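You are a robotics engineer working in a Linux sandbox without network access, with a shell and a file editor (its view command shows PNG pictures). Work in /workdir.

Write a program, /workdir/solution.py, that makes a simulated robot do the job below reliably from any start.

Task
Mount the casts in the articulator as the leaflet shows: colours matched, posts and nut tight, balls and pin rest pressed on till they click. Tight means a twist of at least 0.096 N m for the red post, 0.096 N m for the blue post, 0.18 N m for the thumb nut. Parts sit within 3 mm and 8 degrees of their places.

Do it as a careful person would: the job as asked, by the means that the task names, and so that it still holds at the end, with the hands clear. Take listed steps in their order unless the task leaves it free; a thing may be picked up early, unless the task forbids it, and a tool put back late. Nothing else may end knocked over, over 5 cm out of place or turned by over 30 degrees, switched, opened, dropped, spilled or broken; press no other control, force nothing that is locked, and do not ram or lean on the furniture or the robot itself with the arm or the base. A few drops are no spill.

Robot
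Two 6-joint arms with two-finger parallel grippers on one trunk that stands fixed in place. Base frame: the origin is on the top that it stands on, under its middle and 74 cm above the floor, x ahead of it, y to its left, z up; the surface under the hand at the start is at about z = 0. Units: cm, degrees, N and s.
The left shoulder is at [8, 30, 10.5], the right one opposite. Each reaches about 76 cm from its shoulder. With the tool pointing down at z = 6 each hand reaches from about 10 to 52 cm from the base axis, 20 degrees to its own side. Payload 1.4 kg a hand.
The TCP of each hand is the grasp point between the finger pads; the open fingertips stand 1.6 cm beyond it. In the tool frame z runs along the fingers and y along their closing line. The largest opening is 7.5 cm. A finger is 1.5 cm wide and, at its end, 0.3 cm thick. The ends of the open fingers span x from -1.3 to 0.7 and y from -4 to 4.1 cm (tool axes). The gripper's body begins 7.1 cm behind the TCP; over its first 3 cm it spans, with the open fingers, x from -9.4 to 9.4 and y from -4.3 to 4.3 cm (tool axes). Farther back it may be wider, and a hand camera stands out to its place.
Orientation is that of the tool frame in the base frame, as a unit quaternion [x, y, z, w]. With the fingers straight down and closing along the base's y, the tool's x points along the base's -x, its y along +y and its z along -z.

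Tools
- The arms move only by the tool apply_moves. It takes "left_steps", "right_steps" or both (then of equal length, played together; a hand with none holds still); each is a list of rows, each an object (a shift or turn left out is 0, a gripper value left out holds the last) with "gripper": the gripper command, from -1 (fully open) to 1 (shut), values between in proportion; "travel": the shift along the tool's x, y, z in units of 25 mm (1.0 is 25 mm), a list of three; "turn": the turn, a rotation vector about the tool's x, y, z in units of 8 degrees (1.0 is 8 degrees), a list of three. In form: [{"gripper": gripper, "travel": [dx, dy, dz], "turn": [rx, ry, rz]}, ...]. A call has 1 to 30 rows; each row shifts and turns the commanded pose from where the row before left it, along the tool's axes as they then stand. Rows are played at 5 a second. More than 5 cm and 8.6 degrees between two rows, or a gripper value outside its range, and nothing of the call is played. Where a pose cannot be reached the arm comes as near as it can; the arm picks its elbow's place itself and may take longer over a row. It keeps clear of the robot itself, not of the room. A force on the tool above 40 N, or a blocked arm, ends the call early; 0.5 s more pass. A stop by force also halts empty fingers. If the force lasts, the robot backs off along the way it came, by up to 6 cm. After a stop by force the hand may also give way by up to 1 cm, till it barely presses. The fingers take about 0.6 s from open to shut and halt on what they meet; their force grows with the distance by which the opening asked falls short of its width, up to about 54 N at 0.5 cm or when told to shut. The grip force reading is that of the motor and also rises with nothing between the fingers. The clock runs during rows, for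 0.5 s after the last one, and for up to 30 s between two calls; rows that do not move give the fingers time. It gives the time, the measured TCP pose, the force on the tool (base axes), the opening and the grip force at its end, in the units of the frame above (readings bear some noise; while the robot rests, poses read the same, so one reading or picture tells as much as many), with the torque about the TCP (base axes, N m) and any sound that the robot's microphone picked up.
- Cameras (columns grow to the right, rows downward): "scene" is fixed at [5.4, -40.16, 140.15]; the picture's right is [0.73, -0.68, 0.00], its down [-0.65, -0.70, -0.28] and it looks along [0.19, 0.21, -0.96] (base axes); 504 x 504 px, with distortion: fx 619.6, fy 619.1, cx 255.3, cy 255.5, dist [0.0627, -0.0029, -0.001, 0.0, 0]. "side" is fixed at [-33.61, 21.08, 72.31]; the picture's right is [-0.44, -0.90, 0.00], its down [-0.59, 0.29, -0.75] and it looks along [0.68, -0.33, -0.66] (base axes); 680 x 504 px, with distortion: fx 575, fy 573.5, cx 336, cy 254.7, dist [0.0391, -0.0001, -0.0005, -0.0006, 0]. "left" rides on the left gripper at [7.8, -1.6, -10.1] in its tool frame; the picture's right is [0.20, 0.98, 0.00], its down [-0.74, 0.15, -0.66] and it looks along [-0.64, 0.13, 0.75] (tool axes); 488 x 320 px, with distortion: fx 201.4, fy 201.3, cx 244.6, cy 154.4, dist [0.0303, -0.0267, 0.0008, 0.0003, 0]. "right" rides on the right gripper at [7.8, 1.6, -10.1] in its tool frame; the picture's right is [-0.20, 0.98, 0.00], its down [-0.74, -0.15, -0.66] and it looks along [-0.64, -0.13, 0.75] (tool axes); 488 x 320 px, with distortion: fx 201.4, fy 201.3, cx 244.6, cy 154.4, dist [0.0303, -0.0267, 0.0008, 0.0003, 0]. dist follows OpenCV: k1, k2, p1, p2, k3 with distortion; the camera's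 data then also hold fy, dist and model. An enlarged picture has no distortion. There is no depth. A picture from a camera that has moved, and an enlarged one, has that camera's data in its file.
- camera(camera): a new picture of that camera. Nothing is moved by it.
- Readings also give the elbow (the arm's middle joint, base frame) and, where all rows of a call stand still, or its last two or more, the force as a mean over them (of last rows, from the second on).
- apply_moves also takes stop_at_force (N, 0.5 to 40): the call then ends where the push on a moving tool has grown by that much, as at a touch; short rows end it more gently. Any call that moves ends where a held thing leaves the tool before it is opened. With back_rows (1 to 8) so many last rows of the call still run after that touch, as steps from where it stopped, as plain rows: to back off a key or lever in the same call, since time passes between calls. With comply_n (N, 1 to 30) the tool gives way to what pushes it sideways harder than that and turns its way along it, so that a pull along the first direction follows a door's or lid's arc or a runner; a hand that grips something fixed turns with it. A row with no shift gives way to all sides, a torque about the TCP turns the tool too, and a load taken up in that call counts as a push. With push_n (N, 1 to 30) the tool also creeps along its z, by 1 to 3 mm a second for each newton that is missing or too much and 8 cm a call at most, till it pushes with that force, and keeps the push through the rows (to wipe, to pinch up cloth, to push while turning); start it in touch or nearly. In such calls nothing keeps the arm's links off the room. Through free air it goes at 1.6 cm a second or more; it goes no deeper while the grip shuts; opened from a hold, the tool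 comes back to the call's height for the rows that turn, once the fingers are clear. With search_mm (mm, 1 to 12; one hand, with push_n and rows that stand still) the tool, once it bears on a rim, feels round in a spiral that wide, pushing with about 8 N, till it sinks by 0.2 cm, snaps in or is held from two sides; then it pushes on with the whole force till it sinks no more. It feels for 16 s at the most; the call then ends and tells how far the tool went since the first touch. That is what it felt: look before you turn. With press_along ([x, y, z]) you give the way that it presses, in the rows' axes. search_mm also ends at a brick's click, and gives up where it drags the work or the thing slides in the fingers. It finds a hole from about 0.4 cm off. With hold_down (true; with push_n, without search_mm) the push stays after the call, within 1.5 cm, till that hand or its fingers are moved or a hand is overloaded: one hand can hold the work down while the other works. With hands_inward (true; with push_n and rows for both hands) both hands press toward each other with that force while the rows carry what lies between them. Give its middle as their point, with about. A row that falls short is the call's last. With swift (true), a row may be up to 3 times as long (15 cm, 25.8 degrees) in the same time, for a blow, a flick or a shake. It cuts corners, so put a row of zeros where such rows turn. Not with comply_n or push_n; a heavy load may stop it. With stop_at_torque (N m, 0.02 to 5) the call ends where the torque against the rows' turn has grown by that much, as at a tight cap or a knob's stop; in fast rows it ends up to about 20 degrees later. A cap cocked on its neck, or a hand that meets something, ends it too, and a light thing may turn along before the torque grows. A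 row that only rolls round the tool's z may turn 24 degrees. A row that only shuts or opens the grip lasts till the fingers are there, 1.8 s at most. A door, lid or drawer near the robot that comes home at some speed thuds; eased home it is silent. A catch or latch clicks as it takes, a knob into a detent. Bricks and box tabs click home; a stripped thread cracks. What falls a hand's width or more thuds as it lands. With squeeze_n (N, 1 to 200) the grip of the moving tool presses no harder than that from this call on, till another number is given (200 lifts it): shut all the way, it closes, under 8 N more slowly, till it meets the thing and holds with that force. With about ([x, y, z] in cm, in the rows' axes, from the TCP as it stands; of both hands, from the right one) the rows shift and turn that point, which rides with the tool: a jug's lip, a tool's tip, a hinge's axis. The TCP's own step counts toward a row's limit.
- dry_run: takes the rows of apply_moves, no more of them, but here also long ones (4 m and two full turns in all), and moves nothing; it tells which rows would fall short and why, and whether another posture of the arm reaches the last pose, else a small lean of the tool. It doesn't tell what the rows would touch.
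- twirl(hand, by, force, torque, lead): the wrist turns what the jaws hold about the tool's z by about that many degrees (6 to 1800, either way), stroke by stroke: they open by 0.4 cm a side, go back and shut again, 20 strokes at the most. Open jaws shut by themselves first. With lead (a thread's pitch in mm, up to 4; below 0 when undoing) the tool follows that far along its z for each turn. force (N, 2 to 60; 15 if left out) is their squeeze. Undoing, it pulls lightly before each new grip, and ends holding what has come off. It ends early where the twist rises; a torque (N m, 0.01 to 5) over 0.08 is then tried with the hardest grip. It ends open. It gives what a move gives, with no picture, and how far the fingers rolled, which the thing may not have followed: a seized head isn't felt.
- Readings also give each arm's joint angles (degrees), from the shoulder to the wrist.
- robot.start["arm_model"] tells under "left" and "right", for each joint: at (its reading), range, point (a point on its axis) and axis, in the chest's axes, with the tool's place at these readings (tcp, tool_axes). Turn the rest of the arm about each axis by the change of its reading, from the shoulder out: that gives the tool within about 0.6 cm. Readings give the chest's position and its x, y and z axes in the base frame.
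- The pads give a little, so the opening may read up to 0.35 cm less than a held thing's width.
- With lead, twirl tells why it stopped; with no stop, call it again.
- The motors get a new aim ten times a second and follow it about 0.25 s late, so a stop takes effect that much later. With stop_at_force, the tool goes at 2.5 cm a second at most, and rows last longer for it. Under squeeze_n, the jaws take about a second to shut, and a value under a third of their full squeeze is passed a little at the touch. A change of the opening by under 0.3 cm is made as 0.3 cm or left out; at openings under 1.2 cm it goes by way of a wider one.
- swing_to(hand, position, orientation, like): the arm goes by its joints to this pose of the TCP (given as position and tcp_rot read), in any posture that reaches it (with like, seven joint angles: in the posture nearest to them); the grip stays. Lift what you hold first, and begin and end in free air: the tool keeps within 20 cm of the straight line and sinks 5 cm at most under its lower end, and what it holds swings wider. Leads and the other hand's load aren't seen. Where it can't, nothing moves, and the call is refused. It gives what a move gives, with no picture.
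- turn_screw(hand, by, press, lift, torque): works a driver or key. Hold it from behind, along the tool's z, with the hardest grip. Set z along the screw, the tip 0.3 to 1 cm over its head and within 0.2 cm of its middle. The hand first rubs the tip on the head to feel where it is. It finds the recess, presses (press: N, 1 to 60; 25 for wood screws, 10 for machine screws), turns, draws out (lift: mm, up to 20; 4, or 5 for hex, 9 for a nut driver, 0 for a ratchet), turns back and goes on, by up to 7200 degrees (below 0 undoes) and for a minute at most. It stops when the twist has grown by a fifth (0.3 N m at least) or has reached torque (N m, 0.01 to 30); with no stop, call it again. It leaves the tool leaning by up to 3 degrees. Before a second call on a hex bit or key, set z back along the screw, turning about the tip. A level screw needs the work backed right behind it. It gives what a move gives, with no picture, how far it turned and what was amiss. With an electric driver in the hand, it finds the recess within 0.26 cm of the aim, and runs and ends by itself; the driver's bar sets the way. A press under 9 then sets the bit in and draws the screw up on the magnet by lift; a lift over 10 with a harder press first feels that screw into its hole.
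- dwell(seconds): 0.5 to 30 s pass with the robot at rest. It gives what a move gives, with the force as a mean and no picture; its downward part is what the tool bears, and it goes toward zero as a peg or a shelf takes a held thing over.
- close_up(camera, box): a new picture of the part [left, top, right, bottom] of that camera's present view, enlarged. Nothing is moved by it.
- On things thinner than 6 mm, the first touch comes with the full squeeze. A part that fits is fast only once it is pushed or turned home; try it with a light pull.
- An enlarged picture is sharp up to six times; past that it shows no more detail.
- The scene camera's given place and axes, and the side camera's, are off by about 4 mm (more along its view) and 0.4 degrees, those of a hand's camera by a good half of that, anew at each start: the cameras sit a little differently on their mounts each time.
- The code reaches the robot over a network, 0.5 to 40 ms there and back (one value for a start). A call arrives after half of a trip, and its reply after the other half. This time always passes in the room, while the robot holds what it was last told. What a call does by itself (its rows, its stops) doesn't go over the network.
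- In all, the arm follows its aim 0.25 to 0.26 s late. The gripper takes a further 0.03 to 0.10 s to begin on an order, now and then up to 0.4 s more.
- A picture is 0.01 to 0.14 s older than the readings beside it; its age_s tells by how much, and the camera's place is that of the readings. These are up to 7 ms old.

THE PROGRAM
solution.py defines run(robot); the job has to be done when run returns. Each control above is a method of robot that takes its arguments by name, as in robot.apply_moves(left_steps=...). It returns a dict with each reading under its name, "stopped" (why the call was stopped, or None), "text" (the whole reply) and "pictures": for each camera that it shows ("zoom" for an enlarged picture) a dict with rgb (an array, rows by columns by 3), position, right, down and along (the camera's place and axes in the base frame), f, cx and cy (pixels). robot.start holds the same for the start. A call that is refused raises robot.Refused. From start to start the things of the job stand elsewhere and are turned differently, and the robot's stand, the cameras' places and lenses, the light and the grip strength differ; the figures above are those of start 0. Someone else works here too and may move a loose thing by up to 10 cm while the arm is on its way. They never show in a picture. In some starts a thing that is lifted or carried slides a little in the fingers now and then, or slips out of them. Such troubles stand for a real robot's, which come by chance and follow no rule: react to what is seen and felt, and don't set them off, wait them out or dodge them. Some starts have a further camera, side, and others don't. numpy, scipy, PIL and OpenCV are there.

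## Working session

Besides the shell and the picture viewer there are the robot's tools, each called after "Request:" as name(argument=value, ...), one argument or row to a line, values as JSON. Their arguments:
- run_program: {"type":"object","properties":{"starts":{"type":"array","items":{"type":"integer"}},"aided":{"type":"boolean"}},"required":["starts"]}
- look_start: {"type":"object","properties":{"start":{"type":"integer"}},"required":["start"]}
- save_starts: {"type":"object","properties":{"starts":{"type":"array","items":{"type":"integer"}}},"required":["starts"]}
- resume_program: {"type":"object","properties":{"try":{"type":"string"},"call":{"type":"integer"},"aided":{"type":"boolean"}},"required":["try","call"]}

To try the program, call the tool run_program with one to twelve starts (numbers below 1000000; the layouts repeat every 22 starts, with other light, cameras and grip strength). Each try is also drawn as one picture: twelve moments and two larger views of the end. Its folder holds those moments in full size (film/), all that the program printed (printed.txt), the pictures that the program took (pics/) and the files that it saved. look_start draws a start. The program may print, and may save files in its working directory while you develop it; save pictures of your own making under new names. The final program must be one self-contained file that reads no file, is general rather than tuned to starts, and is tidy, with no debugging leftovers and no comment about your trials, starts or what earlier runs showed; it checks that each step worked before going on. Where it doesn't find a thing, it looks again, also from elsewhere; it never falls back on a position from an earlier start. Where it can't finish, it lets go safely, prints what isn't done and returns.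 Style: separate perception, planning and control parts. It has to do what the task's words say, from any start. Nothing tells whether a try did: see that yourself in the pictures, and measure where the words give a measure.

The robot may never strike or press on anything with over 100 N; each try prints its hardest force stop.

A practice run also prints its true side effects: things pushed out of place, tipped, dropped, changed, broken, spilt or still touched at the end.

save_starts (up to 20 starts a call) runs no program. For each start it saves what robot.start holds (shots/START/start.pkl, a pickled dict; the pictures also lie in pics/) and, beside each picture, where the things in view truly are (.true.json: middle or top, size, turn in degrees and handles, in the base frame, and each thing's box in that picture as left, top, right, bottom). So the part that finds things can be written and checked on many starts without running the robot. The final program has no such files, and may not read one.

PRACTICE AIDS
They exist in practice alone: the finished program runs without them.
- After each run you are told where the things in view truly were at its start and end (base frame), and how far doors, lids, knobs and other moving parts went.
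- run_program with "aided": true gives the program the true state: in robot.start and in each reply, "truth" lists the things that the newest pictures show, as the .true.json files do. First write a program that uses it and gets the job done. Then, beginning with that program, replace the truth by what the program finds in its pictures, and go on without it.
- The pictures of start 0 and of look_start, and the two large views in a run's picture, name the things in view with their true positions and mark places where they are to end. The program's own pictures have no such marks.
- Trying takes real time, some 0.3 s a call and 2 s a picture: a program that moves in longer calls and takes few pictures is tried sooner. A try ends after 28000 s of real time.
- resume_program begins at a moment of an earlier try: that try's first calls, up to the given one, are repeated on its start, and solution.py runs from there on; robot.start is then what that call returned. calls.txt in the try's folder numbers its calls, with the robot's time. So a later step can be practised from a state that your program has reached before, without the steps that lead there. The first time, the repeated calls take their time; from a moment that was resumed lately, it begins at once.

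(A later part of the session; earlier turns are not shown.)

```bash
cd /workdir; wc -l src/*.py dev/*.py; ls runs
```

```text
   116 src/a_geometry.py
   182 src/b_shapes.py
    71 src/b_things.py
   168 src/c_belief.py
   204 src/c_vision.py
    92 src/c_weyes.py
    80 src/d_kinematics.py
   139 src/e_room.py
   326 src/f_planner.py
    37 src/f_steps.py
   133 src/g_arm.py
   232 src/h_skills.py
    52 dev/dims.py
     5 dev/env.py
    20 dev/feas.py
    44 dev/fitdims.py
    77 dev/lib0.py
    64 dev/lib1.py
    35 dev/mkobs.py
    28 dev/mkobs2.py
    14 dev/plot.py
    23 dev/rect.py
    79 dev/spy.py
     6 dev/t1.py
    11 dev/t2.py
    17 dev/t3.py
    10 dev/t4.py
     8 dev/t5.py
    17 dev/t6.py
     8 dev/t7.py
    47 dev/t8.py
    10 dev/t9.py
    50 dev/tr.py
    22 dev/view.py
    13 dev/ws.py
    70 dev/x0.py
     5 dev/x1.py
     4 dev/x2.py
  2519 total
003_start0
004_start1
005_start0
006_start15
006_start4
006_start9
007_start14
008_start1
008_start23
009_start0
009_start13
009_start2
010_start0
011_start16
012_start16
013_start16
014_start16
015_start16
016_start16
017_start16
018_start16
019_start16
020_start16
021_start16
```

```bash
cd /workdir; cat dev/lg.sh; dev/lg.sh 021 | cut -c1-220 | head -150
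```

```text
#!/bin/bash
# lg.sh run [from pattern] [to pattern]: log without looks
f=$(ls -d /workdir/runs/$1*|head -1)/log.txt
sed -n "/${2:-.}/,/${3:-NOTHING}/p" $f | grep -v "     look \|CHECKP" | cut -c1-175
[270 415s] mount blue ball
[270 415s]    plan [leg(right grip(tilt 45) [12.07  0.96  9.36] c5.7)]
[270 415s] |take right blue ball grip(tilt 45) 1.50
[270 415s] ||reach_for right blue ball grip(tilt 45) 1.50
[279 422s]    grip miss [ 0.08 -0.01  0.01  0.01  0.34 -0.01] q [ 45.  26. 107.   4.  78. -14.]
[279 422s]   truth blue ball [39.2, 6.5, 0.9] yaw -116.0 tilt 90 [0.0, 1.8] belief [39.18  6.54  0.9 ] yaw -116.0 tilt 90.0
[280 423s]    fingers 1.71 33.3 {'squeeze_n': 35}
[282 424s]    in hand [-0.06  0.02  0.01 -0.1  -0.51  0.18]
[282 424s] |lower right blue ball .
[286 430s] ||line_up right blue ball [blue post beam] . 1.30
[291 432s]    lined [-0.01 -0.    1.21 -0.07  0.04 -0.19] q [ 50.  12. 109.  68.  47.  76.]
[291 432s]    = blue ball: true xy [0.07 0.03] z [10.4, 13.0] yaw -132 tilt 1 | belief [-0.   -0.02  1.21] yaw 47.9 tilt 0.1
[292 434s]    glide: miss [-0.06 -0.06 -0.16] F [-5.2 -3.7 -1.8] (9.7, 1)
[294 435s]    glide: miss [-0.    0.08  0.26] F [5.1 2.6 2.4] (9.4, 0)
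[295 435s]    = blue ball: true xy [0.07 0.03] z [9.4, 12.0] yaw -132 tilt 0 | belief [0.05 0.03 0.21] yaw 47.8 tilt 0.2
[295 435s] |let_go right blue ball grip(tilt 45) . base
[296 436s]    fingers 3.1 0.1 {}
[298 437s]    = blue ball: true xy [0.07 0.03] z [9.5, 12.0] yaw -132 tilt 0 | belief [0.01 0.05 0.13] yaw 47.9 tilt 0.3
[298 437s] press blue ball
[305 443s]    bear 0 [-0.02  0.03  0.22] [0.6 2.1 2.6]
[306 444s]    bear 4 [-0.05 -0.03  0.16] [ 0.5 -0.4  4.8]
[307 445s]    bear 8 [-0.04 -0.03  0.11] [0.1 0.3 8.9]
[308 446s]     > apply_moves {'heard': 'snap'}
[308 446s]    bear 12 [-0.01 -0.06 -0.03] [ 0.5 -0.7 10.3]
[309 447s]    = blue ball: true xy [0.07 0.03] z [9.3, 11.9] yaw -133 tilt 0 | belief [0. 0. 0.] yaw 0.0 tilt 0.0
[310 447s] mount green plate
[310 447s]    plan [leg(right grip(tilt 0) [18.83 -3.24  1.53] c2.5)]
[310 447s] |take right green plate grip(tilt 0) 1.50
[310 447s] ||reach_for right green plate grip(tilt 0) 1.50
[317 454s]    grip miss [-0.    0.06  0.07  0.51 -0.12  0.07] q [ 40.  -3. 133.  50.  92.  -3.]
[317 454s]   truth green plate [21.0, -18.6, 0.8] yaw 132.0 tilt 0 [0.0, 1.6] belief [ 21.03 -18.6    0.79] yaw 132.0 tilt 0.1
[318 455s]    fingers 5.49 18.6 {'squeeze_n': 20.0}
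[320 456s]    in hand [ 0.09  0.02 -0.02 -0.49  0.51  0.09]
[320 456s] |lower right green plate .
[324 459s] ||line_up right green plate [base] . 0.90
[327 460s]    lined [-0.04  0.05  0.79  0.09  0.02  0.29] q [ 59.  15. 107.  58.  92.  46.]
[327 460s]    = green plate: true xy [-0.05  0.08] z [2.2, 3.8] yaw 0 tilt 0 | belief [-0.04  0.05  0.79] yaw 0.3 tilt 0.1
[328 461s]    glide: miss [0.01 0.03 0.02] F [-1.2 -0.1  1.2] (1.7, 1)
[330 462s]    glide: miss [0.01 0.03 0.25] F [-0.3 -0.7  5.8] (1.5, 0)
[331 462s]    = green plate: true xy [0.05 0.06] z [1.5, 3.1] yaw 0 tilt 0 | belief [ 0.04 -0.03  0.  ] yaw 0.1 tilt 0.2
[331 462s] |let_go right green plate grip(tilt 0) . base
[332 464s]    fingers 6.91 0.0 {}
[334 465s]    = green plate: true xy [0.05 0.06] z [1.5, 3.1] yaw 0 tilt 0 | belief [ 0.   -0.02 -0.04] yaw 0.3 tilt 0.5
[335 465s] mount pin rest
[335 465s]    plan [leg(left grip(tilt 0) [25.48 -1.84  1.49] c2.4)]
[336 470s] |take left pin rest grip(tilt 0) 1.50
[336 470s] ||reach_for left pin rest grip(tilt 0) 1.50
[342 474s]    grip miss [-0.08  0.08 -0.    0.09 -0.09 -0.25] q [-22.  27.  95.  60.  88.  -7.]
[342 474s]   truth pin rest [36.3, 42.5, 0.6] yaw -133.0 tilt 0 [0.0, 1.2] belief [35.97 42.75  0.56] yaw -133.0 tilt 0.1
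[343 476s]    fingers 2.94 18.6 {'squeeze_n': 20.0}
[345 476s]    in hand [ 0.11 -0.07 -0.1  -0.96  0.15  0.04]
[345 476s] |lower left pin rest .
[349 481s] ||line_up left pin rest [base] . 1.00
[354 484s]    lined [ 0.   -0.02  1.08  0.05  0.23  0.02] q [57. 35. 77. 70. 87. -4.]
[354 484s]    = pin rest: true xy [-0.07  0.03] z [2.4, 3.6] yaw 50 tilt 0 | belief [0.03 0.01 1.07] yaw 50.3 tilt 0.2
[355 485s]    glide: miss [-0.04  0.04 -0.02] F [ 0.4 -0.3  0.9] (1.6, 0)
[356 485s]    = pin rest: true xy [0.02 0.01] z [1.6, 2.8] yaw 49 tilt 0 | belief [0.08 0.05 0.3 ] yaw 50.0 tilt 0.1
[356 485s] |let_go left pin rest grip(tilt 0) . base
[357 486s]    fingers 4.34 0.0 {}
[359 487s]    = pin rest: true xy [0.02 0.01] z [1.6, 2.8] yaw 49 tilt 0 | belief [0.02 0.03 0.23] yaw 49.9 tilt 0.5
[359 487s] press pin rest
[365 493s]    bear 0 [-0.01  0.05  0.28] [-0.5  0.6  0.7]
[366 494s]    bear 4 [-0.03  0.14  0.01] [-1.   1.2  3.5]
[367 495s]    bear 8 [ 0.02  0.18 -0.06] [ 1.2 -0.9  9.2]
[368 496s]    bear 12 [ 0.05  0.19 -0.1 ] [-0.7  0.1 11.4]
[369 497s]     > apply_moves {'heard': 'snap'}
[369 497s]    bear 16 [ 0.04  0.27 -0.21] [ 0.4 -0.5 14.8]
[370 498s]    = pin rest: true xy [0.02 0.01] z [1.5, 2.7] yaw 49 tilt 0 | belief [-0. -0.  0.] yaw 0.0 tilt 0.0
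[371 498s] mount lower cast
[371 498s]    plan [leg(right grip(tilt 0) [ 29. -15.   0.] c2.1) leg(right grip(tilt 0) [18.85 -3.24  2.53] c3.5)]
[372 504s] |take right lower cast grip(tilt 0) 1.50
[372 504s] ||reach_for right lower cast grip(tilt 0) 1.50
[379 511s]    grip miss [-0.08  0.06 -0.06 -0.09 -0.03 -0.2 ] q [ 16. -19. 143.  55.  91. -48.]
[379 511s]   truth lower cast [20.6, -29.6, 1.9] yaw -117.0 tilt 0 [0.0, 3.7] belief [ 20.59 -29.69   1.88] yaw -116.7 tilt 0.0
[380 512s]    fingers 5.67 18.9 {'squeeze_n': 20.0}
[382 513s]    in hand [ 0.22  0.01  0.04 -0.25  0.42 -0.05]
[382 513s] |lower right lower cast .
[386 518s] ||line_up right lower cast [] . 0.40
[391 521s]    lined [ 0.04  0.02  0.3   0.1   0.18 -0.16] q [ 25.   8. 119.  53.  92.  70.]
[391 521s]    = lower cast: true xy [-13.62  -7.46] z [0.2, 3.9] yaw 33 tilt 0 | belief [-13.57  -7.47  -2.17] yaw 33.1 tilt 0.4
[392 522s]    glide: miss [-0.04 -0.03  0.35] F [-2.1 -0.6  2.7] (0.0, 1)
[393 522s]    = lower cast: true xy [-13.62  -7.46] z [0.0, 3.8] yaw 33 tilt 1 | belief [-13.6   -7.47  -2.36] yaw 33.2 tilt 0.3
[393 522s] |let_go right lower cast grip(tilt 0) . None
[394 524s]    fingers 6.88 0.1 {}
[396 525s]    = lower cast: true xy [-13.71  -7.44] z [0.0, 3.7] yaw 33 tilt 0 | belief [-13.69  -7.44  -2.26] yaw 33.1 tilt 0.2
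[396 525s] |take right lower cast grip(tilt 0) 1.50
[396 525s] ||reach_for right lower cast grip(tilt 0) 1.50
[402 531s]    grip miss [-0.01  0.03 -0.06 -0.17 -0.07  0.03] q [ 35.  11. 115.  53.  91. -10.]
[402 531s]   truth lower cast [29.1, -15.1, 1.9] yaw 135.0 tilt 0 [0.0, 3.7] belief [ 28.96 -15.17   2.08] yaw 134.7 tilt 0.1
[403 532s]    fingers 6.67 17.4 {'squeeze_n': 20.0}
[405 533s]    in hand [ 0.03  0.06 -0.06 -0.07 -0.03  0.06]
[405 533s] |lower right lower cast .
[409 537s] ||line_up right lower cast [green plate] . 0.90
[413 538s]    lined [ 0.03 -0.02  0.84 -0.43 -0.56  0.42] q [ 60.  11. 107.  61.  91.  48.]
[413 538s]    = lower cast: true xy [-0.07 -0.02] z [3.0, 6.7] yaw 0 tilt 0 | belief [0.03 0.01 0.85] yaw 0.4 tilt 0.7
[414 540s]    glide: miss [-0.04  0.04  0.1 ] F [0.5 2.2 0.8] (2.5, 0)
[416 541s]    glide: miss [-0.01  0.02  0.53] F [-0.3  0.1  3. ] (2.5, 0)
[418 542s]    glide: miss [-0.01  0.03  0.51] F [1.2 0.7 3.4] (2.5, 0)
[420 543s]    glide: miss [-0.02  0.02  0.48] F [-1.7 -1.3  3.2] (2.5, 0)
[422 544s]    glide: miss [-0.05  0.01  0.51] F [-1.1 -0.2  2.7] (2.5, 0)
[424 546s]    glide: miss [-0.04 -0.04  0.49] F [ 0.4 -0.2  6.5] (2.5, 0)
[425 546s]    = lower cast: true xy [-0.07 -0.02] z [2.5, 6.2] yaw -1 tilt 0 | belief [0.06 0.08 0.25] yaw -0.1 tilt 0.2
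[425 546s] |let_go right lower cast grip(tilt 0) . base
[426 547s]    fingers 7.5 0.1 {}
[428 549s]    = lower cast: true xy [-0.07 -0.02] z [2.5, 6.2] yaw -1 tilt 0 | belief [ 0.01  0.11 -0.02] yaw -0.2 tilt 0.1
[429 549s] mount wax bite
[429 549s]    plan [leg(right grip(tilt 0) [18.36 -3.34  6.03] c3.2)]
[429 549s] |take right wax bite grip(tilt 0) 1.50
[429 549s] ||reach_for right wax bite grip(tilt 0) 1.50
[436 556s]    grip miss [ 0.13  0.03 -0.07  0.14 -0.12  0.27] q [-19.   6. 124.  50.  91. -62.]
[436 556s]   truth wax bite [29.7, -41.5, 0.5] yaw 132.0 tilt 0 [0.0, 1.1] belief [ 29.57 -41.71   0.49] yaw 131.7 tilt 0.1
[437 558s]    fingers 6.7 4.5 {'squeeze_n': 4}
[439 558s]    in hand [ 0.03  0.01  0.11 -1.7  -0.11 -1.33]
[439 558s] |lower right wax bite .
[443 564s] ||line_up right wax bite [lower cast] . 0.70
[452 572s]    lined [ 0.01  0.    0.74 -0.1   0.06 -0.  ] q [ 61.  11. 101.  68.  92.  50.]
[452 572s]    = wax bite: true xy [0.01 0.01] z [6.6, 7.8] yaw -1 tilt 1 | belief [0.01 0.02 0.74] yaw -0.0 tilt 0.1
[453 573s]    glide: miss [-0.02 -0.01 -0.16] F [1.5 1.2 1.9] (5.8, 1)
[454 573s]    = wax bite: true xy [0.01 0.01] z [5.8, 7.0] yaw -1 tilt 1 | belief [-0.01  0.02 -0.15] yaw -0.2 tilt 0.5
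[454 573s] |let_go right wax bite grip(tilt 0) . base
[455 574s]    fingers 7.5 0.0 {}
[457 575s]    = wax bite: true xy [0.01 0.01] z [5.8, 6.9] yaw -1 tilt 0 | belief [-0.04  0.06 -0.11] yaw -0.5 tilt 0.8
```

```bash
cd /workdir; cat src/a_geometry.py src/b_shapes.py src/b_things.py
```

```text
"""Mount the casts in the dental articulator.

The file has five parts: geometry, shapes of the parts, perception, planning and control; the
job at its end puts them together. Lengths are in cm, angles in radians unless a name says
otherwise, and a pose is a 4 x 4 matrix.
"""
import functools
import itertools
from dataclasses import dataclass, replace

import cv2
import numpy as np
from scipy.linalg import block_diag
from scipy.spatial.transform import Rotation

# ======================================================================================
# Geometry
# ======================================================================================

DEG = np.pi / 180
X, Y, Z = np.eye(3)


def norm(v):
    return np.linalg.norm(v, axis=-1)


def unit(v):
    return v / (norm(v)[..., None] + 1e-12)


def wrap(angle):
    return (angle + np.pi) % (2 * np.pi) - np.pi


def rot(vector):
    """Rotation matrices of one or many rotation vectors."""
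    return Rotation.from_rotvec(vector).as_matrix()


def rotvec(matrix):
    return Rotation.from_matrix(matrix).as_rotvec()


def turn_onto(a, b):
    """The least rotation that takes direction a onto direction b."""
    axis = np.cross(a, b)
    return rot(unit(axis) * np.arctan2(norm(axis), a @ b))


def pose(position=(0, 0, 0), rotation=np.eye(3)):
    position, rotation = np.asarray(position, float), np.asarray(rotation, float)
    out = np.zeros(np.broadcast_shapes(position.shape[:-1], rotation.shape[:-2]) + (4, 4))
    out[..., :3, :3], out[..., :3, 3], out[..., 3, 3] = rotation, position, 1
    return out


def flat_pose(x, y, yaw=0.0, z=0.0):
    return pose((x, y, z), rot(yaw * Z))


def yaw_of(T):
    return np.arctan2(T[1, 0] - T[0, 1], T[0, 0] + T[1, 1])


def inverse(T):
    back = np.swapaxes(T[..., :3, :3], -1, -2)
    return pose(-(back @ T[..., :3, 3:])[..., 0], back)


def carry(T, points):
    """Points (n x 3) given in the frame T, in T's parent frame; T may be a stack of poses."""
    return points @ np.swapaxes(T[..., :3, :3], -1, -2) + T[..., None, :3, 3]


def point(T, p):
    return T[..., :3, :3] @ np.asarray(p, float) + T[..., :3, 3]


def shifted(T, shift):
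    """T moved by a shift given in its parent frame."""
    return pose(T[..., :3, 3] + shift, T[..., :3, :3])


def turned(T, rotation, centre):
    """T turned about a point of its parent frame."""
    return pose(centre - rotation @ centre, rotation) @ T


def nudge(step):
    """The pose of a small step: three shifts, then a rotation vector."""
    return pose(step[..., :3], rot(step[..., 3:]))


def step_of(T):
    return np.concatenate([T[..., :3, 3], rotvec(T[..., :3, :3])], -1)


def adjoint(T):
    """The matrix that expresses a small step of the frame T in T's parent frame."""
    out = np.zeros((6, 6))
    out[:3, :3] = out[3:, 3:] = T[:3, :3]
    out[:3, 3:] = np.cross(T[:3, 3], T[:3, :3].T).T
    return out


def between(A, B, fractions):
    """Poses along the straight way from A to B."""
    f = np.asarray(fractions, float)[:, None]
    spin = rotvec(A[:3, :3].T @ B[:3, :3])
    return pose(A[:3, 3] + f * (B[:3, 3] - A[:3, 3]), A[:3, :3] @ rot(f * spin))


def gap(A, B):
    """Distance and angle between two poses."""
    return norm(A[:3, 3] - B[:3, 3]), norm(rotvec(A[:3, :3].T @ B[:3, :3]))
# ======================================================================================
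# Shapes of the parts
# ======================================================================================

EDGE_SPACING = 0.12
ROUND = 40


def circle(radius, x=0.0, y=0.0):
    a = np.arange(ROUND) * 2 * np.pi / ROUND
    return np.c_[x + radius * np.cos(a), y + radius * np.sin(a)]


def rectangle(x0, x1, y0, y1, radius=0.0):
    if not radius:
        return np.array([(x1, y1), (x0, y1), (x0, y0), (x1, y0)], float)
    centres = rectangle(x0 + radius, x1 - radius, y0 + radius, y1 - radius)
    return np.array([c + radius * np.array([np.cos(a), np.sin(a)])
                     for k, c in enumerate(centres) for a in (k + np.arange(4) / 3) * np.pi / 2])


def mirrored(*right_half):
    """An outline from its right half, listed from the front to the back."""
    return np.array(list(right_half) + [(-x, y) for x, y in right_half[::-1] if x], float)


def inset(outline, by):
    along = unit(np.roll(outline, -1, 0) - outline)
    inward = np.c_[-along[:, 1], along[:, 0]]
    before = np.roll(inward, 1, 0)
    return outline + by * (inward + before) / (1 + (inward * before).sum(1))[:, None]


def level(outline, z):
    return np.c_[outline, np.full(len(outline), z)]


@dataclass
class Solid:
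    """A convex solid through rings of points; one that isn't drawn only hides what is behind it."""
    rings: np.ndarray
    colour: str
    drawn: bool = True

    def __post_init__(self):
        low, high = self.rings[:-1], self.rings[1:]
        self.sides = unit(np.cross(np.roll(low, -1, 1) - high, np.roll(high, -1, 1) - low))
        self.ends = unit(np.array([np.cross(r - r.mean(0), np.roll(r, -1, 0) - r.mean(0)).sum(0) * s
                                   for r, s in ((self.rings[0], -1), (self.rings[-1], 1))]))
        every = 2 if self.rings.shape[1] == ROUND else 1
        self.normals = np.vstack([self.sides[:, ::every].reshape(-1, 3), self.ends])
        on_faces = np.vstack([low[:, ::every].reshape(-1, 3), self.rings[[0, -1], 0]])
        self.offsets = (self.normals * on_faces).sum(1)
        self.corners = self.rings.reshape(-1, 3)
        self.centre = (self.corners.min(0) + self.corners.max(0)) / 2
        self.radius = norm(self.corners - self.centre).max()

    def edges(self):
        """Each edge's two ends and the normals of its two faces."""
        count = self.rings.shape[1]
        faces = np.concatenate([np.tile(self.ends[0], (1, count, 1)), self.sides, np.tile(self.ends[1], (1, count, 1))])
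        around = self.rings, np.roll(self.rings, -1, 1), faces[:-1], faces[1:]
        upward = self.rings[:-1], self.rings[1:], np.roll(self.sides, 1, 1), self.sides
        return [np.vstack([a.reshape(-1, 3), b.reshape(-1, 3)]) for a, b in zip(around, upward)]

    def contains(self, points):
        return (points @ self.normals.T - self.offsets).max(1) < 0

    def blocks(self, eye, points):
        """Which of the points this solid hides from the eye."""
        rays = points - eye
        near = np.flatnonzero(norm(np.cross(unit(rays), self.centre - eye)) < self.radius)
        speed = rays[near] @ self.normals.T
        reached = (self.offsets - self.normals @ eye) / np.where(np.abs(speed) < 1e-9, 1e-9, speed)
        enter = np.where(speed < 0, reached, 0).max(1, initial=0)
        leave = np.where(speed < 0, 1, reached).min(1, initial=1)
        out = np.zeros(len(points), bool)
        out[near] = enter < leave
        return out


def prism(outline, z0, z1, colour, top=0.0, bottom=0.0, drawn=True):
    """An upright prism; top and bottom are the sizes of its chamfers."""
    rings = [level(inset(outline, bottom), z0)] if bottom else []
    rings += [level(outline, z0 + bottom), level(outline, z1 - top)]
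    rings += [level(inset(outline, top), z1)] if top else []
    return Solid(np.array(rings), colour, drawn)


@dataclass
class Mark:
    """A flat mark or the mouth of a hole, on a face that looks up (1) or down (-1)."""
    outline: np.ndarray
    z: float
    colour: str
    facing: int = 1


def along_edges(a, b):
    """Evenly spaced points on edges: their edge, place, direction and share of its length."""
    counts = np.maximum(np.round(norm(b - a) / EDGE_SPACING), 1).astype(int)
    edge = np.repeat(np.arange(len(a)), counts)
    fraction = (np.concatenate([np.arange(n) for n in counts]) + 0.5) / counts[edge]
    return edge, a[edge] + fraction[:, None] * (b - a)[edge], unit(b - a)[edge], (norm(b - a) / counts)[edge]


class Shape:
    """What a thing looks like: convex solids, flat marks and at most one ball (centre, radius)."""

    def __init__(self, solids, marks=(), ball=None):
        self.solids, self.marks, self.ball = list(solids), list(marks), ball
        rows = [self._solid_edges(s) for s in self.solids if s.drawn] + [self._mark_edges(m) for m in self.marks]
        self.points, self.tangents, self.first, self.second, self.lengths, self.sharp, self.hollow = (
            np.concatenate(column) for column in zip(*rows))
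        if ball:
            centre, radius = ball
            rings = [level(circle(radius * np.cos(a)), centre[2] + radius * np.sin(a)) for a in np.linspace(-1.3, 1.3, 7)]
            self.solids.append(Solid(np.array(rings), "grey", drawn=False))
        self.corners = np.vstack([s.corners for s in self.solids])
        self.centre = (self.corners.min(0) + self.corners.max(0)) / 2
        self.radius = norm(self.corners - self.centre).max()

    def _solid_edges(self, solid):
        a, b, first, second = solid.edges()
        edge, points, tangents, lengths = along_edges(a, b)
        first, second = first[edge], second[edge]
        cosine = (first * second).sum(1, keepdims=True)
        others = [s for s in self.solids if s.drawn and s is not solid]

        def buried(offset, solids=others):
            return np.any([s.contains(points + 0.015 * offset) for s in solids] + [np.zeros(len(points), bool)], 0)

        def seamless(face, other):
            beyond = 2 * unit(other - cosine * face)
            return buried(beyond - face, [s for s in others if s.colour == solid.colour]) & ~buried(beyond + face)

        off_first, off_second = buried(first - second / 2), buried(second - first / 2)
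        hollow = buried(first + second)
        keep = np.where(hollow, off_first ^ off_second, ~(off_first | off_second))
        keep &= ~(seamless(first, second) | seamless(second, first))
        first, second = (np.where((hollow & off)[:, None], -n, n) for off, n in ((off_first, first), (off_second, second)))
        return [v[keep] for v in (points, tangents, first, second, lengths, cosine[:, 0] < np.cos(33 * DEG), hollow)]

    @staticmethod
    def _mark_edges(mark):
        ring = level(mark.outline, mark.z)
        _, points, tangents, lengths = along_edges(ring, np.roll(ring, -1, 0))
        normals, yes = np.tile(mark.facing * Z, (len(points), 1)), np.ones(len(points), bool)
        return points, tangents, normals, normals, lengths, yes, ~yes

    def outline(self, eye):
        """The edge points that face an eye: place, direction, length, a way off the surface, rim or not."""
        sight = unit(eye - self.points)
        a, b = (sight * self.first).sum(1), (sight * self.second).sum(1)
        rim = ((a > 0) != (b > 0)) & ~self.hollow
        use = rim | (self.sharp & (np.minimum(a, b) > 0.08))
        rows = [self.points[use], self.tangents[use], self.lengths[use], unit(self.first + self.second)[use], rim[use]]
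        if self.ball:
            centre, radius = self.ball
            back = radius ** 2 / norm(eye - centre)
            frame = turn_onto(Z, unit(eye - centre))
            ring = level(circle(np.sqrt(radius ** 2 - back ** 2)), back) @ frame.T
            extra = [centre + ring, unit(np.cross(frame[:, 2], ring)), np.full(ROUND, 2 * np.pi * radius / ROUND),
                     unit(ring), np.ones(ROUND, bool)]
            rows = [np.concatenate(pair) for pair in zip(rows, extra)]
        return rows


class Blob:
    """Balls (x, y, z, radius) that only hide what is behind them."""

    def __init__(self, balls):
        self.balls, self.solids = balls, [self]
        self.centre = balls[:, :3].mean(0)
        self.radius = (norm(balls[:, :3] - self.centre) + balls[:, 3]).max()

    def blocks(self, eye, points):
        rays, centres = points - eye, self.balls[:, :3] - eye
        nearest = (rays @ centres.T / (rays ** 2).sum(1, keepdims=True)).clip(0, 1)
        return (norm(nearest[..., None] * rays[:, None] - centres) < self.balls[:, 3]).any(1)




def key_block(z, colour):
    return prism(mirrored((0.85, -0.9), (1.35, 0.9)), z, z + 0.6, colour, top=0.12)


def base_shape():
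    plates = [prism(outline, 0.3, 1.5, "grey", 0.1, 0.1)
              for outline in (rectangle(-7.4, 7.4, 4.1, 7.5, 0.8), rectangle(-3.2, 3.2, -8.8, 4.4, 1.2))]
    studs = [prism(circle(0.3, x, 5.8), 1.5, 2.7, "grey", 0.08) for x in (-5.5, 5.5)]
    discs = [Mark(circle(1.3, x, 5.8), 1.5, colour) for x, colour in ((-5.5, "red"), (5.5, "blue"))]
    return Shape(plates + studs + [key_block(1.5, "grey"), prism(circle(0.5, 0, -6.8), 1.5, 2.2, "grey", 0.12)], discs)


def post_shape(colour):
    return Shape([prism(circle(0.9), 0, 6.75, colour), prism(circle(0.44), 6.75, 8.8, "grey", 0.12)])


def ball_shape(colour):
    return Shape([prism(circle(0.89), 0.03, 1.3, colour)], [Mark(circle(0.57), 0.03, colour, -1)], (1.88 * Z, 0.7))


def plate_shape(colour, top):
    return Shape([prism(circle(2.8), 0, 0.97, colour), top], [Mark(mirrored((0, -2.52), (0.42, -1.79)), 1.0, "white")])


def upper_arm_shape():
    sockets = [prism(rectangle(x, x + 2.57, 4.5, 7.07, 0.25), 0, 1.58, "black") for x in (-6.8, 4.23)]
    bars = [prism(rectangle(-1.19, 1.19, -5.77, 4.6), 0.36, 1.18, "grey"),
            prism(rectangle(-4.23, 4.23, 4.6, 6.96), 0.36, 1.18, "grey")]
    holes = [Mark(circle(0.35), 1.18, "black"), Mark(circle(0.34, 0, -6.8), 1.58, "black")]
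    return Shape(sockets + bars + [prism(circle(1.08, 0, -6.8), 0, 1.58, "grey")], holes)


CAST = mirrored((1.27, -2.8), (2.64, -1.19), (3.33, 1.77), (2.635, 2.79))
TEETH = mirrored((0.8, -2.0), (2.0, -1.2), (2.7, 0.2), (3.05, 1.7), (2.8, 2.2))
BITE = mirrored((0, -2.74), (1.45, -2.37), (2.7, -1.14), (3.3, 1.05), (3.04, 1.55), (0, 2.35))
SHAPES = {
    "base": base_shape(),
    "board": Shape([prism(rectangle(-7.5, 7.5, -2.4, 2.4), 0, 0.8, "white"), prism(circle(1.1, 5.2), 0.8, 4.2, "white")],
                   [Mark(circle(0.46, 5.2), 4.2, "grey")]),
    "red post": post_shape("red"),
    "blue post": post_shape("blue"),
    "beam": Shape([prism(rectangle(-6.82, 6.82, -1.1, 1.1, 0.52), 0, 0.95, "grey")],
                  [Mark(circle(0.51, x), 0.97, "black") for x in (-5.5, 5.5)]),
    "red ball": ball_shape("red"),
    "blue ball": ball_shape("blue"),
    "green plate": plate_shape("green", key_block(0.99, "green")),
    "pin rest": Shape([prism(circle(1.5), 0, 1.12, "white")], [Mark(circle(0.5), 1.2, "grey")]),
    "lower cast": Shape([prism(inset(CAST, 0.08), 0, 1.2, "white"), prism(CAST, 1.2, 2.28, "yellow"),
                         prism(TEETH, 2.27, 3.75, "yellow", drawn=False)]),
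    "wax bite": Shape([prism(BITE, 0, 0.97, "pink")], [Mark(inset(BITE, 0.24), 0.97, "pink")]),
    "upper cast": Shape([prism(TEETH, -0.05, 1.31, "slate", drawn=False), prism(CAST, 1.3, 2.6, "slate"),
                         prism(inset(CAST, 0.03), 2.6, 3.68, "white"), key_block(3.69, "white")]),
    "orange plate": plate_shape("orange", prism(circle(0.29), 0.97, 3.0, "grey", 0.08)),
    "upper arm": upper_arm_shape(),
    "incisal pin": Shape([prism(circle(0.3), 0, 10.0, "grey"), prism(circle(0.71), 10.0, 11.58, "grey")]),
    "thumb nut": Shape([prism(circle(1.4), 0, 1.53, "black")], [Mark(circle(0.41), 1.56, "black")]),
}
ROUND_PARTS = {"red post", "blue post", "red ball", "blue ball", "pin rest", "incisal pin", "thumb nut"}


def hand_shape(opening, margin=0.2):
    """The fingers and the hand's body, a little enlarged: they hide what is behind them."""
    def finger(side):
        rings = [level(rectangle(left - margin, 0.55 + margin,
                                 *sorted((side * (opening / 2 - margin / 2), side * (opening / 2 + thick + margin)))), z)
                 for z, left, thick in ((-4.7, -9.4, 2.4), (1.6 + margin, -1.0, 0.3))]
        return Solid(np.array(rings), "black", drawn=False)

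    return Shape([finger(1), finger(-1), prism(rectangle(-9.4, 1, -6.5, 6.5), -8, -4.5, "black")])
```

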